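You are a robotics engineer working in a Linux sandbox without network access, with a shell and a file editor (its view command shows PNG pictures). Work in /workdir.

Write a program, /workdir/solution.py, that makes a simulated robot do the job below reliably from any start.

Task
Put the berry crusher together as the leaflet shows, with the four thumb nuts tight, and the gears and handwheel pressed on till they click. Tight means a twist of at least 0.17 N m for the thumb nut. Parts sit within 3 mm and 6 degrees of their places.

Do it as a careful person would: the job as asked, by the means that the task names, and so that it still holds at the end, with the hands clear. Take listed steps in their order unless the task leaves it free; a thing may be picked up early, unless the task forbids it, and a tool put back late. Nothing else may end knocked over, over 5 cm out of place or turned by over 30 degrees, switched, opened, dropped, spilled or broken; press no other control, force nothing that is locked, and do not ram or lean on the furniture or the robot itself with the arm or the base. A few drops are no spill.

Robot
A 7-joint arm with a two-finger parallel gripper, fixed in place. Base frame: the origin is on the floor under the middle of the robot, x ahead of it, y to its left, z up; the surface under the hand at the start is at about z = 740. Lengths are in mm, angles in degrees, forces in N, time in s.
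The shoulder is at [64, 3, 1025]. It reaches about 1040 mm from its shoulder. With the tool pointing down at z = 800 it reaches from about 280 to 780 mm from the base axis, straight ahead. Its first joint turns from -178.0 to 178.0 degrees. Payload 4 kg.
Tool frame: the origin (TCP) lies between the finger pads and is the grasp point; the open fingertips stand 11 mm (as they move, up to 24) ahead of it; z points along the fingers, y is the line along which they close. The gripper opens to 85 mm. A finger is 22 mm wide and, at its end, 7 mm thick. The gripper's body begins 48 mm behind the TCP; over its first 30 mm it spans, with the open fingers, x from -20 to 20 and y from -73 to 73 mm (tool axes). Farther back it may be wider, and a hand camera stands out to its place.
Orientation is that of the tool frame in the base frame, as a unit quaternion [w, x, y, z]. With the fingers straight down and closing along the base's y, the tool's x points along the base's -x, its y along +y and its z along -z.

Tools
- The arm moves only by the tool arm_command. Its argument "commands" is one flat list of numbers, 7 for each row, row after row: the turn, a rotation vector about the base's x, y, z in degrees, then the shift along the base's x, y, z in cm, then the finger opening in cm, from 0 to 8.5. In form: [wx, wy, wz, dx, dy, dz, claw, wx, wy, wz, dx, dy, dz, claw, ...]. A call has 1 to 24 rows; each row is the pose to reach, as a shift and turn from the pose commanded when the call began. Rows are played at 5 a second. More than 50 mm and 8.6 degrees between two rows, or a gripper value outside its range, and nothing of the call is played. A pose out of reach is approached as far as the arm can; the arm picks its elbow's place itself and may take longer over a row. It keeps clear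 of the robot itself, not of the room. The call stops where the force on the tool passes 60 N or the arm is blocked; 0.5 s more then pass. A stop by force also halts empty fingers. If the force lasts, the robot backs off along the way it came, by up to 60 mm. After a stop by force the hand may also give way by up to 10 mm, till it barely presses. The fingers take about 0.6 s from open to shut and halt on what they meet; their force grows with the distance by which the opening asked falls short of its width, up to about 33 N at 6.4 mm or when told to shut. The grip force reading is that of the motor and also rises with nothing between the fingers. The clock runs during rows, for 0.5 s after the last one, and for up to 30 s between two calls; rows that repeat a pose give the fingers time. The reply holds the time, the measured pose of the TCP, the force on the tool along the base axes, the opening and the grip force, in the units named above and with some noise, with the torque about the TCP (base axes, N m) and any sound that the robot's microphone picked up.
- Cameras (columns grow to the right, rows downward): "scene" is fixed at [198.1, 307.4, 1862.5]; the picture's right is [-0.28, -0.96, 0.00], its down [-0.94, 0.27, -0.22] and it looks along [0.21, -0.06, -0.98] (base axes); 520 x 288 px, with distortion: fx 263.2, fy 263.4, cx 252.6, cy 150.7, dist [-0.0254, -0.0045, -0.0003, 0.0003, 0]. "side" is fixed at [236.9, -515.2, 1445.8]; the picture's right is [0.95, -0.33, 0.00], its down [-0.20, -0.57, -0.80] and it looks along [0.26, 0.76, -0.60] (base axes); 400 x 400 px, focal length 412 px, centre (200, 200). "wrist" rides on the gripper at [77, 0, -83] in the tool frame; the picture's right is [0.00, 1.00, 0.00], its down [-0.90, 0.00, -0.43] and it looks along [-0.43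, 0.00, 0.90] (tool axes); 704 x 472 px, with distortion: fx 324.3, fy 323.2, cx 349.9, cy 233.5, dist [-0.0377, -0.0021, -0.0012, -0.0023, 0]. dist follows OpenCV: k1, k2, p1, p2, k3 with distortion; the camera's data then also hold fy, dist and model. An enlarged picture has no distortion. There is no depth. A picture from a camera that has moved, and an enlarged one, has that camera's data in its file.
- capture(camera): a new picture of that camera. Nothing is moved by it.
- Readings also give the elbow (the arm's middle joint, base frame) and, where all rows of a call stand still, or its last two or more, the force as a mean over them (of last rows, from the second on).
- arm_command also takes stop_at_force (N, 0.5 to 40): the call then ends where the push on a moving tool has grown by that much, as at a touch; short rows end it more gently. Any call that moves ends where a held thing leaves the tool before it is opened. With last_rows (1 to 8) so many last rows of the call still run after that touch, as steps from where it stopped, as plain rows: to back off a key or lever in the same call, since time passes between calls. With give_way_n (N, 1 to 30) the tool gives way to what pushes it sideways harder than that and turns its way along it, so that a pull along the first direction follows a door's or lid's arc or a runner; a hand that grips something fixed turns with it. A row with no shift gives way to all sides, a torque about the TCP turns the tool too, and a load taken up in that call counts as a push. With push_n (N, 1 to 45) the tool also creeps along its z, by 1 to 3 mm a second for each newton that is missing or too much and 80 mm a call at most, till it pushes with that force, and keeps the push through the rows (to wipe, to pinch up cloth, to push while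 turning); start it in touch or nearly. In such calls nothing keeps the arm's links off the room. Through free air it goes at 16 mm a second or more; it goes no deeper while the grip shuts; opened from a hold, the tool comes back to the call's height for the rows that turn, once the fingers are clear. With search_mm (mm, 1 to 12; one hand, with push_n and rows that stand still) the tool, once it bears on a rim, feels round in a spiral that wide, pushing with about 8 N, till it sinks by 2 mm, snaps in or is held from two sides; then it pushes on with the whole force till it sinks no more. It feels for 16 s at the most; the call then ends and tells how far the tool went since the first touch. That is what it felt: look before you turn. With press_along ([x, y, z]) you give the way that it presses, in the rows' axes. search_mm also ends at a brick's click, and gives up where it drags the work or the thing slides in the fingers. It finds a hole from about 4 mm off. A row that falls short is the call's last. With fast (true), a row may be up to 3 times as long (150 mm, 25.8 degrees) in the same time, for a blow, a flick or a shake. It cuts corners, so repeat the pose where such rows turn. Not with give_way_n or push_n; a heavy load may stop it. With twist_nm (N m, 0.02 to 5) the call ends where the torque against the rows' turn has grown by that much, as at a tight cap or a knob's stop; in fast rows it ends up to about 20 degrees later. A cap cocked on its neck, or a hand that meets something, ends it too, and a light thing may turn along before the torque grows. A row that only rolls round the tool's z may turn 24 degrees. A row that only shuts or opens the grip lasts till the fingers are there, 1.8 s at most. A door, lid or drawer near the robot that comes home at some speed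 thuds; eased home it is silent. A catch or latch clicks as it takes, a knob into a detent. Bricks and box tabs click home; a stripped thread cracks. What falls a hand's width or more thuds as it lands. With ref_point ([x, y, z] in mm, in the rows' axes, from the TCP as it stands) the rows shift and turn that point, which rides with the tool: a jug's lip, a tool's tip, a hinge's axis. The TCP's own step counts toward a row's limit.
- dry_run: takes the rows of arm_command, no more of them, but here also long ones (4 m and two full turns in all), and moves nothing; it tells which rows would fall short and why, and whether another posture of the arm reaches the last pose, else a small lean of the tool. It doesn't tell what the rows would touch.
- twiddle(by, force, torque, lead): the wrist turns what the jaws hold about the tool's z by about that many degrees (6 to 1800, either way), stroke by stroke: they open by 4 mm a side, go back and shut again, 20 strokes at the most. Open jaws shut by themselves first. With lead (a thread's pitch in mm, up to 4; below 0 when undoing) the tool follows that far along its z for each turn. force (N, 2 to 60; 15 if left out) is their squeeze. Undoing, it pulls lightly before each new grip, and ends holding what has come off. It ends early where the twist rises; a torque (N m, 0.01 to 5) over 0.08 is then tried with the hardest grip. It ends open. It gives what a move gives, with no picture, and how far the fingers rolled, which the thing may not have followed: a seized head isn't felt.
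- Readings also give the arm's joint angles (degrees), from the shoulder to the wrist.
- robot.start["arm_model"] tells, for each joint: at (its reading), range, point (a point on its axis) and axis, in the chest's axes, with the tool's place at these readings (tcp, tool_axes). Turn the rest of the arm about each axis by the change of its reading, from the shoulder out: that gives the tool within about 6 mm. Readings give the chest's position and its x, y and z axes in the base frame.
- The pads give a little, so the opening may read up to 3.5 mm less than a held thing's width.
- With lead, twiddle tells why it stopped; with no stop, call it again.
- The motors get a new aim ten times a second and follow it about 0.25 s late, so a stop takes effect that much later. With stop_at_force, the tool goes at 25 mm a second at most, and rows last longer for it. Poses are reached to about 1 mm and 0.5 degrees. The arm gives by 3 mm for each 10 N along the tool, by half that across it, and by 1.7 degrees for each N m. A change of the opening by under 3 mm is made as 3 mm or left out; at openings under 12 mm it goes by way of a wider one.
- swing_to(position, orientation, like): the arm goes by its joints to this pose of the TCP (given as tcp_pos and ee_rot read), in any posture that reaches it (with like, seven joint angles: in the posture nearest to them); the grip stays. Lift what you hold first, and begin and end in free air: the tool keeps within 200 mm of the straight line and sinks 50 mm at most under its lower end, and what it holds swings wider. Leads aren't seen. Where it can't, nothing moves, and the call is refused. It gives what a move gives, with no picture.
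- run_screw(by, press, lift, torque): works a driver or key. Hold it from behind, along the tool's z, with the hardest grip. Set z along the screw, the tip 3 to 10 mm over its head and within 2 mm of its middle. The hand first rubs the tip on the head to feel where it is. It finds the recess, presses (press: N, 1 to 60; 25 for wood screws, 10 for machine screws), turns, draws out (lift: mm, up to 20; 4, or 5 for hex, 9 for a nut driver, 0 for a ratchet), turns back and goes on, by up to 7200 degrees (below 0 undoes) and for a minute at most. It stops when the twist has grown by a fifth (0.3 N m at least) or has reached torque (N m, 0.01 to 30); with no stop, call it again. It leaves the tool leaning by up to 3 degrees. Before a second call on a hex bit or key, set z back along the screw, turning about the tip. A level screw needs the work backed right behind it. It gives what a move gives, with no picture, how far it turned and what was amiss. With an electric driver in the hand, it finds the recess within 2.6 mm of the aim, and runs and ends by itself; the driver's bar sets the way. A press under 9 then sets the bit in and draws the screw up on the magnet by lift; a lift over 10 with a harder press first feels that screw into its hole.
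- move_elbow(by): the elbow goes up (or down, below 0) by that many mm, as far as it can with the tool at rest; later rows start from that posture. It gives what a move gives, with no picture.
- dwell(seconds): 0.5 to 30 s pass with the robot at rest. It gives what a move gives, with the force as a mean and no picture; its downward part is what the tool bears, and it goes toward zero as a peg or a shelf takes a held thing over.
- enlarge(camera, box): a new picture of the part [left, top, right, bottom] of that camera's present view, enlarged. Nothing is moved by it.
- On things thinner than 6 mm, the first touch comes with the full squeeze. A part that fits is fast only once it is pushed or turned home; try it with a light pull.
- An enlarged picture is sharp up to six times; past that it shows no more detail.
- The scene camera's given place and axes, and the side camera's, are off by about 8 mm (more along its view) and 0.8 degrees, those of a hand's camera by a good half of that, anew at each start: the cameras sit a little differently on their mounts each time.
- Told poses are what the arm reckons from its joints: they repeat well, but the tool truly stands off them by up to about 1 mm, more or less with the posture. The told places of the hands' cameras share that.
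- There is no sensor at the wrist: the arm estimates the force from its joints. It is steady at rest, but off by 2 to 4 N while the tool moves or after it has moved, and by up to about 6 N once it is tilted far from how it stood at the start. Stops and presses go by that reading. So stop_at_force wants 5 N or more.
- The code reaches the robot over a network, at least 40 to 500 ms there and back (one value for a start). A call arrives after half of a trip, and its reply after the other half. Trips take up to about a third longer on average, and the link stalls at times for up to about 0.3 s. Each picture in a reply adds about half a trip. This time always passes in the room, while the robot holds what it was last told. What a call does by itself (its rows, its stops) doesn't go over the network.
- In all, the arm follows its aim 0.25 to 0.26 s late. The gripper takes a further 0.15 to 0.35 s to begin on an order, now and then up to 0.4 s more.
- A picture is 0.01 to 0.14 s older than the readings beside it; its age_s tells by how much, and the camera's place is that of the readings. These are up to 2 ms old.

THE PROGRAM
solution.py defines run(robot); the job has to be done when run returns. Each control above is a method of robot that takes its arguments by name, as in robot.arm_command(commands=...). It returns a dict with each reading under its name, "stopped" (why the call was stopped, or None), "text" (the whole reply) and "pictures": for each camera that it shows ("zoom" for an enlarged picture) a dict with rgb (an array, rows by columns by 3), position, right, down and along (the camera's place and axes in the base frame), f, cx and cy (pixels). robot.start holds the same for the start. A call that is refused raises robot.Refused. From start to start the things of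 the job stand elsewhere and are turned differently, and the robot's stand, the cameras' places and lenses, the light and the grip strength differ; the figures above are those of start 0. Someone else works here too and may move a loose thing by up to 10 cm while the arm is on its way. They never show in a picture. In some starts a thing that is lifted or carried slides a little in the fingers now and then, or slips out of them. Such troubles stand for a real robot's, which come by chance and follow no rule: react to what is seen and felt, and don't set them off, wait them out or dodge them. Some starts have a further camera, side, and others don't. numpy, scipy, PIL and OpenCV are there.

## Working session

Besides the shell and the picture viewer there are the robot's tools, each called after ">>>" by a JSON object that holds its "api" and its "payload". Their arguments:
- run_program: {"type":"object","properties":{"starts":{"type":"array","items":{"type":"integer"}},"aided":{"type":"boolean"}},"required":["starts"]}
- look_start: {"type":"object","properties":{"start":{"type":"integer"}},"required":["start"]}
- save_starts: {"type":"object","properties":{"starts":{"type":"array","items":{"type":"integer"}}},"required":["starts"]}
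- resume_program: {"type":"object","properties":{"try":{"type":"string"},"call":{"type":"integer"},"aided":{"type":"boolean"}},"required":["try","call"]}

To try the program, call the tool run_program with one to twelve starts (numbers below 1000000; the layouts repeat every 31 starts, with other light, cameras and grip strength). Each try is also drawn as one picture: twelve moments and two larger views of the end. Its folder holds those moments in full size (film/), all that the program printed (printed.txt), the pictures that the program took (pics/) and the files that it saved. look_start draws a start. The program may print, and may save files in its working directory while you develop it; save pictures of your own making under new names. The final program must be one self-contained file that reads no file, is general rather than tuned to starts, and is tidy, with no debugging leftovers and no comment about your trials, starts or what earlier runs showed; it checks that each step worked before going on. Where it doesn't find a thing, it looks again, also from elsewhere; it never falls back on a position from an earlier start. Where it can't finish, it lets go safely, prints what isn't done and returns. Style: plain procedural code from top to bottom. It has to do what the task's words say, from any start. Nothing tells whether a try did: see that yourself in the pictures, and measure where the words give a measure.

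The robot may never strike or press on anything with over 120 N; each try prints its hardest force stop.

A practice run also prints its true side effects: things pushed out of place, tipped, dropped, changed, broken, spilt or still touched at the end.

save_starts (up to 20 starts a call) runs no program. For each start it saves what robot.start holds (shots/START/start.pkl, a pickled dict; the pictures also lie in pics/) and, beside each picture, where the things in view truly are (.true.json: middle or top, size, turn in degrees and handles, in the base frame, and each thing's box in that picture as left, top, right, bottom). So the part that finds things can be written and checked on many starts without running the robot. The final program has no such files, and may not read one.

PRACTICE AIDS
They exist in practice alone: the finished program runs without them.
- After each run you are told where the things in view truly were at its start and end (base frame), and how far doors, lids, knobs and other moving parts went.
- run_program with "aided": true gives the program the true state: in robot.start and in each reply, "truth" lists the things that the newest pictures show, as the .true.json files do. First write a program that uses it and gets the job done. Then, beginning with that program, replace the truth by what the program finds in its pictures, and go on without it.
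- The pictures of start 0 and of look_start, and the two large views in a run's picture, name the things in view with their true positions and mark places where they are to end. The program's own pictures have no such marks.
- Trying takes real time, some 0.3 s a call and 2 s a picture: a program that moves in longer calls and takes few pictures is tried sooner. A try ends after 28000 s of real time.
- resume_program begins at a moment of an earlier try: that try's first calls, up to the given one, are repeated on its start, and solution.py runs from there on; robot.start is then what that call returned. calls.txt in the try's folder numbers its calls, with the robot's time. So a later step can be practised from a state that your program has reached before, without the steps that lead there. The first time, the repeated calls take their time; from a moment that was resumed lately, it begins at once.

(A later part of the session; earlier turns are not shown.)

```bash
cd /workdir && cat src/80_steps.py; cat dev/debug.py dev/t3.py dev/build.sh dev/resume.sh dev/sum.sh dev/eng.py
```

```text
# ---------------------------------------------------------------- fitting a part

NUDGES = ((0, 0), (0, 0), (1, 0), (-1, 0), (0, 1), (0, -1), (1.3, 1), (-1.3, -1), (1.3, -1), (-1.3, 1))


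def make_steps():
    """The leaflet's steps. A part enters along its seat's z and first meets the others at the distance entry.

    It may be let go up to the distance drop before its seat, and has to be lined up within the tolerance.
    """
    def step(name, seat, entry, tolerance, spins=(0, 180), axis=Z, drop=0):
        return SimpleNamespace(name=name, seat=seat, entry=entry, tolerance=tolerance, drop=drop,
                               spins=[turn(axis, spin) for spin in spins])

    def on_shaft(x, y):
        return shift(x, y, ROLLER_Z) @ turn(Y, 90)

    sides, round_about = list(product((-1, 1), repeat=2)), range(0, 360, 15)
    return [step('pan', shift(z=5), 92, 1.0),
            *[step('bearing', shift(a * WALL_X, -b * ROLLER_Y, 70), 27, 0.45) for a, b in sides],
            step('blue roller', shift(0, ROLLER_Y, ROLLER_Z), 26, 0.6, range(-50, 51, 10), X),
            step('red roller', shift(0, -ROLLER_Y, ROLLER_Z), 26, 0.6, range(-60, 61, 5), X),
            *[step('guard', shift(0, y, 56), 41, 0.5, drop=28) for y in (47.8, -47.8)],
            *[step('bar', shift(x, 0, WALL_TOP), 35, 0.6, drop=12) for x in (-WALL_X, WALL_X)],
            *[step('nut', shift(a * WALL_X, -b * STUD_Y, 119), 13, 0.6, round_about) for a, b in sides],
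            step('blue gear', on_shaft(81, ROLLER_Y), 21, 0.5, round_about),
            step('red gear', on_shaft(81, -ROLLER_Y), 41, 0.5, round_about),
            step('wheel', on_shaft(102, -ROLLER_Y), 20, 0.5, round_about),
            step('hopper', shift(z=113), 26, 0.8)]


def outward(step):
    return S.frame[:3, :3] @ step.seat[:3, 2]


def seat_places(step, option):
    """The poses in which the hand may leave a part at its seat, with their prices."""
    if step.name == 'nut' and (option.tilt or option.thing.T[2, 2] < 0.9):
        return []
    places = [(raised(S.frame @ step.seat, up) @ spin, up / 4) for spin in step.spins for up in range(0, step.drop + 1, 2)]
    return [(place, price + (1 + place[2, 0]) * (step.name == 'wheel')) for place, price in places]


def fetch(step):
    """Take a part for a step; gives the pose at its seat, in the frame's axes.

    A part that lies badly is first set down in a free place.
    """
    def places_for(option):
        return seat_places(step, option)

    back = outward(step) * (step.entry + 32)
    for _ in range(4):
        find_all(S.kinds[step.name])
        plan = best_plan(loose(step.name), places_for, back)
        if plan:
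            option, place = plan
            log('PLAN', step.name, option.tilt, option.opening, option.cost, (inverse(S.frame) @ place @ option.G)[:3, 2:].T)
            take(option)
            return pose(step.seat[:3, 3], S.frame[:3, :3].T @ place[:3, :3])
        aside = next(filter(None, (plan_aside(thing, places_for, back) for thing in loose(step.name))), None)
        if not aside:
            break
        log('ASIDE', step.name)
        take(aside[0])
        set_down(aside[1])
    raise Trouble(f'the {step.name} cannot be reached' if loose(step.name) else f'no {step.name} was found')


def line_up(step, place, nudge):
    """Bring the held part to just before the entry; gives its goal, and the offset that the arm's aim needs."""
    def sight():
        view = look()
        watch_grip(view)
        return frame_seen(view) @ pose(step.seat[:3, :2] @ nudge) @ place

    out = outward(step)
    go(pose(out * (step.entry + 15)) @ sight() @ inverse(S.held.grip))
    goal = sight()
    for _ in range(3):
        offset = creep(pose(out * (step.entry + 3)) @ goal @ inverse(S.held.grip), -out, 10, step.tolerance)
        goal = sight()
        error = np.cross(S.held.T[:3, 3] - goal[:3, 3], out)
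        log('  lined', inverse(S.frame)[:3, :3] @ (S.held.T[:3, 3] - goal[:3, 3]), rotation_vector(inverse(goal) @ S.held.T))
        if norm(error) < step.tolerance + 0.35:
            break
    return goal, offset


def insert(step, place):
    """Bring the held part into its seat; where it catches, draw it back and try a little aside."""
    out, hand = outward(step), hand_model(release_opening(S.held))
    slack = {'nut': 9, 'blue gear': 6, 'red gear': 6, 'wheel': 6}.get(step.name, 3)
    travel(pose(out * (step.entry + 32)) @ S.frame @ place @ inverse(S.held.grip))
    for attempt, nudge in enumerate(NUDGES):
        mesh = turn(Z, 7 * (attempt % 3) * (step.name == 'red gear'))
        goal, offset = line_up(step, place @ mesh, nudge)
        goals = (pose(out * up) @ goal for up in range(step.drop + 6))
        goal = next((G for G in goals if clearance(hand, G @ inverse(S.held.grip)) > 1), None)
        if goal is None:
            go(pose(out * 15) @ S.aim)
            raise Trouble(f'the {step.name} lies badly in the fingers')
        advance(pose(offset - out) @ goal @ inverse(S.held.grip))
        watch_grip(look(), touched=True)
        short, askew = (S.held.T[:3, 3] - goal[:3, 3]) @ out, angle_between(S.held.T[:3, 2], goal[:3, 2])
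        log('  LOWERED' if short < slack and askew < 3.5 else '  CAUGHT', inverse(S.frame)[:3, :3] @ (S.held.T[:3, 3] - goal[:3, 3]), askew, 'up', (goal[:3, 3] - (S.frame @ place)[:3, 3]) @ out)
        if short < slack and askew < 3.5:
            return
        height = (S.tool @ S.held.anchors[0] - S.frame @ place)[:3, 3] @ out
        go(pose(out * (step.entry + 22 - height)) @ S.aim, step=6)
    raise Trouble(f'the {step.name} does not go in')


def press_home(step):
    """Push a gear or the wheel along its shaft, harder each time, till it snaps on."""
    start = S.tool
    for depth, force in ((14, 20), (22, 30), (30, 40)):
        if S.snapped:
            break
        advance(pose(-outward(step) * depth) @ start, force, 2)
        log('  pressed', S.frame[:3, :3].T @ S.force, S.snapped)
        go(pose(outward(step) * ((S.tool - start)[:3, 3] @ outward(step))) @ start, step=6)
    if not S.snapped:
        raise Trouble(f'the {step.name} does not click')


def screw_down(step):
    """Turn a nut that sits on its stud until it stays tight."""
    thing, S.held = S.held, None
    for torque in (0.3,) * 7 + (0.22,) * 3:
        reply = take_readings(S.robot.twiddle(by=1800, force=15, torque=torque, lead=1.0))
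        S.aim, S.opening = S.tool, S.width
        if 'twist' in (reply['stopped'] or '') and reply['fingers rolled'] < 25:
            S.held = thing
            return
    S.held = thing
    raise Trouble('the nut does not get tight')


def measure_at_seat(thing, place, spans):
    """Fit a part that was let go, within the spans of its seat; gives its offset from the seat and how well it fits."""
    view = look()
    seat = frame_seen(view) @ place
    model, cover = thing.kind.model, cover_for(thing.T, thing)
    motions = twists(pose(seat[:3, 3], S.frame[:3, :3]), (X, Y, Z), (X, Y, Z))
    T = coarse_fit([view], model, seat, motions[:3], spans, cover)[0]
    T, met = fine_fit([view], model, T, motions, cover, slack=(2, 2, 1.5, 1.5, 1.5, 1.5))
    show(view, [(model, T)], cover)
    return inverse(seat) @ T, met


def check_seat(thing, place):
    offset, met = measure_at_seat(thing, place, (2.5, 2.5, 2.5))
    log('  SEAT', thing.kind.name, offset[:3, 3], rotation_vector(offset), met)
    if met < PRESENT or norm(offset[:3, 3]) > 3 or norm(rotation_vector(offset)) > 4:
        forget(thing)
        raise Trouble(f'the {thing.kind.name} is not on its seat')
    thing.T, thing.seated = S.frame @ place, True


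def recover():
    """After a mishap: note a lost part, put a held one away, and get the hand into the open."""
    if S.held and not holding():
        S.held.T = S.tool @ S.held.grip
        forget(S.held)
        S.held = None
        S.robot.dwell(seconds=3)
    S.aim = S.tool
    play(line(S.aim, S.aim @ shift(z=-50), 15))
    if S.held:
        put_away()


def fit_part(step):
    """Do one step; after a mishap, begin it again."""
    for attempt in range(6):
        try:
            if attempt:
                recover()
            place = fetch(step)
            S.snapped = False
            insert(step, place)
            if step.name == 'nut':
                screw_down(step)
            elif step.seat[2, 2] < 0.5:
                press_home(step)
            check_seat(let_go(release_opening(S.held), 45 if step.seat[2, 2] > 0.5 else 65), place)
            return
        except Trouble as trouble:
            log('TROUBLE', trouble, S.width, apply(inverse(S.frame), S.tool[:3, 3]))
            reason = trouble
            if 'was found' in str(trouble) or 'on its seat' in str(trouble) or 'no room' in str(trouble):
                break
    raise reason



# ---- debugging layer (practice only)
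import pickle, base64, time as _time
_LOG = open('log.txt', 'w')
def log(*a):
    print(*[np.round(x, 2).tolist() if isinstance(x, np.ndarray) else round(float(x), 2) if isinstance(x, (float, np.floating)) else x for x in a], file=_LOG, flush=True)
_N = [0, 0, 0]
def keep_view(v):
    _N[0] += 1; v.n = _N[0]
    d = {k: getattr(v, k) for k in ('told', 'T', 'focal', 'centre', 'dist', 'tool')}
    d['width'] = S.width; d['png'] = cv2.imencode('.png', v.rgb)[1]
    d['things'] = [(t.kind.name, t.T, t.seated, t.grip if t is S.held else None) for t in S.things]; d['tint'] = S.tint
    pickle.dump(d, open(f'v{v.n:03d}.pkl', 'wb'))
    return v
_wrist_view = wrist_view
def wrist_view(p):
    v = keep_view(_wrist_view(p)); log('   view', v.n, 'call', _N[1]); return v
def show(view, items, cover=()):
    im = getattr(view, 'drawn', None)
    if im is None:
        im = cv2.resize((255 * (view.rgb[:, :, ::-1] / 255.) ** 0.75).astype(np.uint8), None, fx=2, fy=2, interpolation=cv2.INTER_CUBIC)
    for m, T in items:
        e = visible_edges(view, m, T, cover)
        for p, a in zip((e.pixels + 0.5) * 2 - 0.5, e.along):
            cv2.line(im, tuple(np.rint((p - a * 1.5) * 16).astype(int).tolist()), tuple(np.rint((p + a * 1.5) * 16).astype(int).tolist()), (255, 0, 255), 1, cv2.LINE_AA, 4)
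    view.drawn = im
    cv2.imwrite(f's{view.n:03d}.jpg', im, [cv2.IMWRITE_JPEG_QUALITY, 88])
class _Robot:
    def __init__(self, r): self.r, self.start, self.Refused = r, r.start, r.Refused
    def __getattr__(self, name):
        def call(**k):
            _N[1] += 1
            out = getattr(self.r, name)(**k)
            _N[2] = out.get('time', _N[2])
            extra = [l for l in out['text'].split('\n') if l and not l.startswith(_PLAIN)]
            if name not in ('capture', 'enlarge') and (extra or out.get('stopped')): log('   >>', _N[1], name, ' / '.join(extra)[:420])
            return out
        return call
_PLAIN = ('time:', 'tcp_pos', 'ee_rot', 'contact_force', 'moment', 'width', 'grasp_force', 'joint angles', 'elbow', 'chest', 'mean force', 'joints allow')
_begin = begin
def begin(robot): _begin(_Robot(robot))
def checkpoint(label):
    d = {k: v for k, v in vars(S).items() if k not in ('robot', 'kinds', 'hands', 'things', 'held')}
    d['things'] = [{**vars(t), 'kind': t.kind.name, 'is_held': t is S.held} for t in S.things]; d['N'] = list(_N)
    pickle.dump(d, open(f'ck_{label}.pkl', 'wb')); log('== checkpoint', label, 'call', _N[1], 't', _N[2], 'j', S.joints.round())
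def restore(robot):
    d = pickle.loads(base64.b64decode(_STATE)); _N[:] = d.pop('N')
    vars(S).update(d); S.robot = _Robot(robot); S.kinds = make_kinds(); S.hands = {}
    S.things = [SimpleNamespace(**{**t, 'kind': S.kinds[t['kind']]}) for t in d['things']]
    S.held = next((t for t in S.things if t.is_held), None)
def do_steps(first=0,last=19):
    steps=make_steps()
    try:
        for k in range(first,last):
            fit_part(steps[k]); checkpoint(f's{k+1}')
        travel(lifted(S.aim,S.bench+330)); print('all done')
    except Trouble as t: log('END',t); print('END',k,t)
def run(robot):
    if '_STATE' in globals():
        restore(robot); do_steps(sum(t.seated for t in S.things)-1)
    else:
        begin(robot); calibrate(); survey(); checkpoint('s0'); do_steps()
#!/bin/bash
# build.sh main.py : dev build with the debug layer ; build.sh final
cd /workdir
if [ "$1" = final ]; then cat src/*.py > solution.py; else cat src/[0-8]*.py dev/debug.py "$@" > solution.py; fi
python3 -m py_compile solution.py
#!/bin/bash
# resume.sh run label main.py
cd /workdir
python3 - "$@" <<'PY'
import sys,pickle,base64,glob
f=glob.glob(f'runs/{sys.argv[1]}*/ck_{sys.argv[2]}.pkl')[0]; b=open(f,'rb').read()
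open('/tmp/state.py','w').write(f"_STATE={base64.b64encode(b)!r}\n"); print('try',f.split('/')[1],'call',pickle.loads(b)['N'][1])
PY
dev/build.sh /tmp/state.py $3
#!/bin/bash
# sum.sh run : the unusual lines of each log
for d in /workdir/runs/$1*; do echo "== $(basename $d) $(grep checkpoint $d/log.txt | tail -1 | cut -c15-60)"; awk '/^   view/{v=$2} /^PLAN/{p=$2" "$3} /TROUBLE|END|ASIDE|CAUGHT|left the tool|thud|out of reach|blocked|crack/{print "v"v, p":", $0}' $d/log.txt | cut -c1-${2:-170} | head -${3:-14}; done
import glob,pickle,sys,json,time
for _f in sorted(glob.glob('/workdir/src/[0-8]*.py')): exec(compile(open(_f).read(),_f,'exec'))
np.set_printoptions(precision=2,suppress=True,linewidth=170)
CAL0=np.array([-0.45,0.03,-0.22,1.75,-0.08,-3.0])
def calT(c): return pose(c[3:],rotation(c[:3]))
def loadv(n,cal=None,run='005_start0'):
    p=pickle.load(open(f'/workdir/runs/{run}/{n}.pkl','rb')); v=make_view(p); v.name=n
    v.T=v.told@calT(CAL0 if cal is None else cal); v.tool=pose(p['tcp'],p['R'])
    v.cover=placed_planes([planes_of(s) for s in mirrored([box(-13,13,41,75,-70,13)],1)],v.tool)
    return v
def draw(view,items,s=1,cover=(),crop=False,gamma=0.75):
    im=(255*(view.rgb[:,:,::-1]/255.)**gamma).astype(np.uint8)
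    im=cv2.resize(im,None,fx=s,fy=s,interpolation=cv2.INTER_CUBIC); allp=[]
    for m,T in items:
        e=visible_edges(view,m,T,cover)
        for p,a in zip(e.pixels,e.along):
            p=(p+0.5)*s-0.5; allp.append(p)
            cv2.line(im,tuple(np.rint((p-a*1.5)*16).astype(int).tolist()),tuple(np.rint((p+a*1.5)*16).astype(int).tolist()),(255,0,255),1,cv2.LINE_AA,4)
    if crop and allp:
        a=np.maximum(np.min(allp,0)-20,0).astype(int); b=(np.max(allp,0)+20).astype(int); im=im[a[1]:b[1],a[0]:b[0]]
    return np.ascontiguousarray(im)
def stack(rows,name='/tmp/a.png'):
    def pad(i,h,w): return cv2.copyMakeBorder(i,0,h-i.shape[0],0,w-i.shape[1],0)
    R=[np.hstack([pad(i,max(j.shape[0] for j in r),i.shape[1]+4) for i in r]) for r in rows]
    cv2.imwrite(name,np.vstack([pad(i,i.shape[0]+4,max(j.shape[1] for j in R)) for i in R]))
def fitbox(im,w,h):
    s=min(w/im.shape[1],h/im.shape[0]); return cv2.resize(im,None,fx=s,fy=s,interpolation=cv2.INTER_AREA if s<1 else cv2.INTER_CUBIC)
def grid_of(ims,cols,w=420,h=300,name='/tmp/a.png'):
    ims=[fitbox(i,w,h) for i in ims]; stack([ims[i:i+cols] for i in range(0,len(ims),cols)],name)
def param_fit(build,P,free,views,T,step=2.0137,spreads=(1.5,1,1,.7,.5,.4,.3,.3),cal=False,perview=0.3,dofs=((X,Y),(Z,)),verbose=True):
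    """fit shape parameters + pose (+ mount, + small per-view shifts)"""
    P=dict(P); base={id(v):v.T.copy() for v in views}; off=np.zeros((len(views),6)); c=np.zeros(6)
    for sp in spreads:
        m=make_model(*build(**P),step=step); D=[]
        for k in free:
            m2=make_model(*build(**{**P,k:P[k]+1e-4}),step=step)
            if len(m2.points)!=len(m.points): m2=make_model(*build(**{**P,k:P[k]-1e-4}),step=step); D.append((m.points-m2.points)/1e-4)
            else: D.append((m2.points-m.points)/1e-4)
        mo=twists(T,*dofs); n0=len(free); n1=n0+len(mo); n2=n1+6; N=n2+6*len(views); H=np.zeros((N,N)); g=np.zeros(N); mets=[]
        for i,v in enumerate(views):
            e=visible_edges(v,m,T)
            if len(e.index)<3: continue
            wd=np.maximum(sp*e.scale,0.9); o,w=nearest_edges(edge_profiles(v,e,int(2.5*wd.max())+2),wd)
            mets.append(((w>0)&(abs(o)<1.3*wd)).mean())
            w=np.sqrt(w)/(1+(o/wd)**2)/np.maximum(0.25*e.scale,0.7)
            J=np.zeros((len(o),N))
            for k in range(n0): J[:,k]=((project(v,e.points+0.05*D[k][e.index]@T[:3,:3].T)-e.pixels)*e.normals).sum(1)/0.05
            J[:,n0:n1]=edge_rates(v,e,mo); cm=twists(v.T,(X,Y,Z),(X,Y,Z))[[3,4,5,0,1,2]]; Jc=-edge_rates(v,e,cm)
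            if cal: J[:,n1:n2]=Jc
            J[:,n2+6*i:n2+6*i+6]=Jc
            J*=w[:,None]; H+=J.T@J; g+=J.T@(o*w)
        pri=np.tile(1/(perview*np.array([.15,.15,.15,1,1,1]))**2,len(views))*4
        H[np.diag_indices(N)]+=np.r_[np.full(n2,0.05),pri]; g[n2:]-=pri*off.ravel()
        d=np.linalg.solve(H,g)
        for k,n in enumerate(free): P[n]+=float(np.clip(d[k],-sp*1.5,sp*1.5))
        T=displaced(T,mo,d[n0:n1]); c+=d[n1:n2]; off+=d[n2:].reshape(-1,6)
        for i,v in enumerate(views): v.T=base[id(v)]@calT(c)@calT(off[i])
    if verbose:
        print({k:round(P[k],2) for k in free}); print('pose',T[:3,3],round(heading(T[:3,0]),2),'met',np.array(mets),'cal',c,'off sd',off.std(0))
    return P,T,make_model(*build(**P),step=step),off
def rv(run,n):
    f=glob.glob((f'/workdir/runs/{run}v{n:03d}.pkl' if run.endswith('/') else f'/workdir/runs/{run}*/v{n:03d}.pkl'))[0]; d=pickle.load(open(f,'rb')); A=d['told']
    v=make_view(dict(rgb=cv2.imdecode(d['png'],1),position=A[:3,3],right=A[:3,0],down=A[:3,1],along=A[:3,2],f=d['focal'][0],fy=d['focal'][1],cx=d['centre'][0]+.5,cy=d['centre'][1]+.5,dist=d['dist']))
    v.T=d['T']; v.tool=d['tool']; v.width=d['width']; v.n=n
    v.cover=placed_planes([(a,b+1.2) for a,b in map(planes_of,finger_solids(d['width']))],v.tool)
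    return v
def offline(start=0):
    d=pickle.load(open(f'/workdir/shots/{start}/start.pkl','rb')); begin(SimpleNamespace(start=d)); return d
def log(*a): print(*a)
def show(*a): pass
def world(run,n):
    f=glob.glob(f'/workdir/runs/{run}*/v{n:03d}.pkl')[0]; d=pickle.load(open(f,'rb'))
    S.things=[SimpleNamespace(kind=S.kinds[a],T=T,seated=s,grip=g) for a,T,s,g in d['things']]; S.tint=d['tint']; S.width=d['width']; S.tool=d['tool']
    S.held=next((t for t in S.things if t.grip is not None),None); S.frame=S.things[0].T; S.bench=S.frame[2,3]
    return rv(run,n)
def load_ck(run,label):
    d=pickle.load(open(glob.glob(f'/workdir/runs/{run}*/ck_{label}.pkl')[0],'rb')); d.pop('N'); kinds=S.kinds
    vars(S).update(d); S.things=[SimpleNamespace(**{**t,'kind':kinds[t['kind']]}) for t in d['things']]; S.held=None
def rss():
    import resource; return resource.getrusage(resource.RUSAGE_SELF).ru_maxrss//1024
def fc(T): M=inverse(S.frame)@T; return np.r_[M[:3,3],heading(M[:3,0])].round(1)
```

View /workdir/start0/pics/000_side.png

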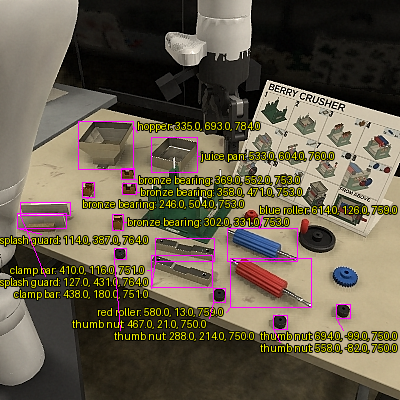

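```bash
cd /workdir && ls runs | tail -30; dev/sum.sh 019 200 8; cat dev/d3.py; ls runs/019_start32* | head -30
```

```text
011_start0
012_start1
012_start2
012_start3
012_start4
012_start7
012_start9
013_start2
014_start2
015_start2
016_start2
017_start2
018_start0
018_start1
018_start3
018_start5
018_start7
018_start9
019_start32
019_start33
019_start34
019_start35
019_start36
019_start37
019_start38
019_start39
019_start40
019_start41
019_start42
019_start43
== 019_start32 s4 call 229 t 404.7 j [41.0, 44.0, 22.0, 74.0,
v50 bearing 0:    >> 138 arm_command heard: thud / stopped in row 9: the held thing left the tool; the commanded pose is now the measured one
v50 bearing 0: TROUBLE the hand did not get through (stopped in row 9: the held thing left the tool; the commanded pose is now the measured one) 0.0 [-123.58, 12.23, 188.62]
v62 bearing 0: ASIDE bearing
v97 bearing 0: TROUBLE no bearing was found 85.2 [-599.22, -294.74, 350.72]
v97 bearing 0: END no bearing was found
== 019_start33 
== 019_start34 s14 call 464 t 1255.1 j [34.0, 45.0, -2.0, 59.
v40 bearing 0: TROUBLE the bearing is not where it was 37.2 [-155.51, -117.05, 59.98]
v159 nut 0: TROUBLE the nut is not on its seat 30.0 [67.81, -56.23, 189.88]
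v159 nut 0: END the nut is not on its seat
== 019_start35 s19 call 594 t 1601.7 j [36.0, 44.0, 9.0, 50.0
v75 red roller: TROUBLE the red roller is not where it was 54.8 [281.93, -145.79, 64.85]
== 019_start36 s10 call 329 t 498.0 j [51.0, 36.0, 3.0, 80.0,
v109 bar 0: TROUBLE the bar cannot be reached 24.4 [-67.48, -0.41, 176.26]
v109 bar 0: TROUBLE the bar cannot be reached 24.4 [-66.98, -0.2, 226.66]
v109 bar 0: TROUBLE the bar cannot be reached 24.4 [-67.05, -0.55, 276.56]
v109 bar 0: TROUBLE the bar cannot be reached 24.4 [-66.84, -0.06, 326.36]
v109 bar 0: TROUBLE the bar cannot be reached 24.4 [-66.48, 0.15, 376.36]
v109 bar 0: TROUBLE the bar cannot be reached 24.4 [-66.2, 1.0, 426.16]
v109 bar 0: END the bar cannot be reached
== 019_start37 s6 call 198 t 325.7 j [28.0, 53.0, 19.0, 54.0,
v82 red roller: TROUBLE the red roller is not on its seat 44.0 [6.14, -68.01, 120.67]
v82 red roller: END the red roller is not on its seat
== 019_start38 s19 call 590 t 1613.5 j [21.0, 47.0, -33.0, 57
== 019_start39 
== 019_start40 s13 call 400 t 950.2 j [68.0, 30.0, 38.0, 94.0
v145 nut 0: TROUBLE the nut is not on its seat 30.4 [67.32, 57.71, 195.31]
v145 nut 0: END the nut is not on its seat
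== 019_start41 s19 call 585 t 1758.6 j [82.0, 28.0, 35.0, 86.
v57 bearing 0: TROUBLE the bearing is not where it was 36.4 [130.89, -122.53, 59.27]
v176 red gear:   CAUGHT [-3.39, -1.38, 0.63] 3.65 up -0.89
== 019_start42 s13 call 401 t 1156.3 j [76.0, 31.0, 42.0, 92.
v145 nut 0: TROUBLE the nut is not on its seat 30.5 [68.46, 57.88, 203.11]
v145 nut 0: END the nut is not on its seat
== 019_start43 s1 call 69 t 146.3 j [59.0, 52.0, 30.0, 68.0, 
v32 bearing 0:    >> 81 arm_command heard: thud / stopped in row 13: the held thing left the tool; the commanded pose is now the measured one
v32 bearing 0: TROUBLE the hand did not get through (stopped in row 13: the held thing left the tool; the commanded pose is now the measured one) 0.0 [-200.43, -58.84, 189.87]
v38 bearing 0:    >> 99 arm_command heard: thud / stopped in row 5: the held thing left the tool; the commanded pose is now the measured one
v38 bearing 0: TROUBLE the hand did not get through (stopped in row 5: the held thing left the tool; the commanded pose is now the measured one) 0.0 [-179.95, -154.78, 187.67]
v41 bearing 0: TROUBLE the bearing is not where it was 37.1 [-227.29, -197.26, 97.87]
v44 bearing 0: TROUBLE the bearing is not where it was 36.8 [-225.46, -196.69, 96.87]
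v47 bearing 0: TROUBLE the bearing is not where it was 37.1 [-225.45, -197.96, 97.17]
v50 bearing 0: TROUBLE the bearing is not where it was 37.1 [-225.24, -197.04, 97.87]
exec(open('dev/eng.py').read())
offline(0)
NM={'juice pan':'pan','bronze bearing':'bearing','splash guard':'guard','clamp bar':'bar','thumb nut':'nut'}
rec=[]
def log(*a): rec.append(a)
for k in map(int,sys.argv[1:]):
    st=pickle.load(open(f'runs/007_start{k}/state.pkl','rb')); S.frame=F=st['frame']; S.bench=F[2,3]
    V=[rv(f'007_start{k}/',n) for n in st['survey']]
    S.tint=bench_tint([rv(f'007_start{k}/',n) for n in range(3,10)])
    S.things=[SimpleNamespace(kind=S.kinds['frame'],T=F)]
    truth=json.load(open(f'shots/{k}/pics/000_scene.true.json'))['things']
    t=time.time(); out=[]
    for kind in S.kinds.values():
        if not kind.number: continue
        rec.clear(); f=detect(kind,V,F[:3,3],620,kind.number)
        tr=[x for x in truth if NM.get(x['name'],x['name'])==kind.name]
        err=[]
        for th in f:
            c=apply(th.T,np.array([{'red roller':21,'blue roller':11}.get(kind.name,0),0,0.]))
            if tr:
                x=min(tr,key=lambda x:norm(c[:2]-x['centre'][:2])); dy=wrap(heading(th.T[:3,0])-x['yaw']+(90 if 'roller' in kind.name else 0),kind.period) if kind.period else 0
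                err.append((norm(c[:2]-x['centre'][:2]),abs(dy)))
        sc=[r[3] for r in rec if not r[4]]
        out.append(f"{kind.name[:6]} {min(sc[:kind.number]+[9]):.2f}/{(sc[kind.number:]+[0])[0]:.2f}"+(f" MISS" if len(f)<kind.number else '')+(f" ERR{np.max(err,0)}" if err and (np.max(err,0)>(3,4)).any() else '')+(str(rec[0][1][:2])+str(int(wrap(rec[0][2]-heading(F[:3,0])))) if kind.name in('leaflet','wheel') and rec else ''))
    print(k,round(time.time()-t),' | '.join(out),flush=True)
    pickle.dump([(t.kind.name,t.T) for t in S.things],open(f'/tmp/things{k}.pkl','wb'))
calls.txt
ck_s0.pkl
ck_s1.pkl
ck_s2.pkl
ck_s3.pkl
ck_s4.pkl
film
film.png
log.txt
pics
printed.txt
s020.jpg
s021.jpg
s022.jpg
s023.jpg
s024.jpg
s025.jpg
s026.jpg
s027.jpg
s028.jpg
s029.jpg
s030.jpg
s031.jpg
s032.jpg
s033.jpg
s034.jpg
s035.jpg
s036.jpg
s037.jpg
s038.jpg
```

```bash
cd /workdir && diff /tmp/src_ctx4a/20_solids.py src/20_solids.py; diff /tmp/src_ctx4a/65_detect.py src/65_detect.py | head -120; grep -n "twiddle" runs/019_start35/log.txt | head -8 | cut -c1-330
```

```text
65,66c65,66
< def make_model(solids, loops=(), step=3.0, plain=()):
<     """Sample the edges of a union of solids and of closed lines; plain solids only hide things.
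---
> def make_model(solids, loops=(), step=3.0, walls=None):
>     """Sample the edges of a union of solids and of closed lines. Other things meet its walls, where these differ.
70c70
<     planes = [planes_of(s) for s in list(solids) + list(plain)]
---
>     planes = [planes_of(s) for s in solids]
93,96c93,97
<     corners = np.vstack([s.reshape(-1, 3) for s in list(solids) + list(plain)])
<     return SimpleNamespace(corners=corners, low=corners.min(0), high=corners.max(0), planes=planes, points=points[keep],
<                            tangents=tangents[keep], first=first[keep], second=second[keep], smooth=bend[keep, 0] > 0.9,
<                            weights=np.array(weights)[keep])
---
>     corners = np.vstack([s.reshape(-1, 3) for s in solids or walls])
>     return SimpleNamespace(corners=corners, low=corners.min(0), high=corners.max(0), planes=planes,
>                            walls=[planes_of(s) for s in walls] if walls else planes,
>                            points=points[keep], tangents=tangents[keep], first=first[keep], second=second[keep],
>                            smooth=bend[keep, 0] > 0.9, weights=np.array(weights)[keep])
3c3
< CELL, PRESENT = 2.0, 0.4
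---
> CELL, PRESENT, FOUND = 2.0, 0.4, 0.45
18c18
<     total, weights = np.zeros((10, *places.shape[:2]), np.float32), 0.01
---
>     total, weights = np.zeros((10, *places.shape[:2]), np.float32), np.full(places.shape[:2], 0.01, np.float32)
20,21c20,27
<         pixels = project(view, places)
<         steepness = unit(view.T[:3, 3] - places)[..., 2] ** 8
---
>         rows, columns = (np.flatnonzero(abs(along - eye) < 420)
>                          for along, eye in ((places[:, 0, 1], view.T[1, 3]), (places[0, :, 0], view.T[0, 3])))
>         if min(len(rows), len(columns)) < 5:
>             continue
>         window = np.s_[..., rows[0]:rows[-1], columns[0]:columns[-1]]
>         near = places[window[1:]]
>         pixels = project(view, near)
>         steepness = unit(view.T[:3, 3] - near)[..., 2] ** 8
23,27c29,34
<         total[:8] += weight * np.array(edge_channels(sample(view.tone, pixels), view.grain))
<         total[8] += weight * (sample(colour_mask(view, colour), pixels) if colour else 1)
<         total[9] += weight * sample(colour_mask(view, 'beige'), pixels)
<         weights = weights + weight
<     return total / weights
---
>         total[window] += weight * np.array(edge_channels(sample(view.tone, pixels), view.grain) + [
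>             sample(colour_mask(view, colour), pixels) if colour else np.ones_like(weight),
>             sample(colour_mask(view, 'beige'), pixels)], np.float32)
>         weights[window] += weight
>     total /= weights
>     return total
93c100
<             for plane in placed_planes(thing.kind.model.planes, thing.T)]
---
>             for plane in placed_planes(thing.kind.model.walls, thing.T)]
107,111c114
<     return kind.period if abs(T[2, 2]) > 0.9 else 360
< 
< 
< def resting_height(kind, T):
<     return -(kind.model.corners @ T[2, :3]).min()
---
>     return kind.period if abs(T[2, 2]) > 0.97 else 360
163,176d165
< 
< 
< def find_all(kind):
<     """Look for things of a kind that are not where they were: first round about, then all over the bench."""
<     if missing(kind) and S.lost_near is not None:
<         middle, S.lost_near = np.array([*S.lost_near[:2], S.bench]), None
<         views = []
<         for roll, lean in ((90, (10, 0)), (40, (15, 10))):
<             travel(within_reach(viewpoint(middle, 330, roll, lean)), 200, opening=85)
<             views.append(look())
<         detect(kind, views, middle, 150, missing(kind))
<     for sweep in SWEEPS[:1]:
<         if missing(kind):
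<             detect(kind, survey_views(*sweep), S.frame[:3, 3], 620, missing(kind))
389:   >> 379 twiddle fingers rolled: 920.0 / strokes: 6
390:   >> 380 twiddle fingers rolled: 890.0 / strokes: 6
391:   >> 381 twiddle fingers rolled: 373.0 / strokes: 5 / stopped: the twist at the wrist rose to the torque asked for
392:   >> 382 twiddle fingers rolled: 1.0 / strokes: 2 / stopped: the twist at the wrist rose to the torque asked for
421:   >> 409 twiddle fingers rolled: 940.0 / strokes: 6
422:   >> 410 twiddle fingers rolled: 720.0 / strokes: 5
423:   >> 411 twiddle fingers rolled: 502.0 / strokes: 5 / stopped: the twist at the wrist rose to the torque asked for
424:   >> 412 twiddle fingers rolled: 1.0 / strokes: 2 / stopped: the twist at the wrist rose to the torque asked for
```

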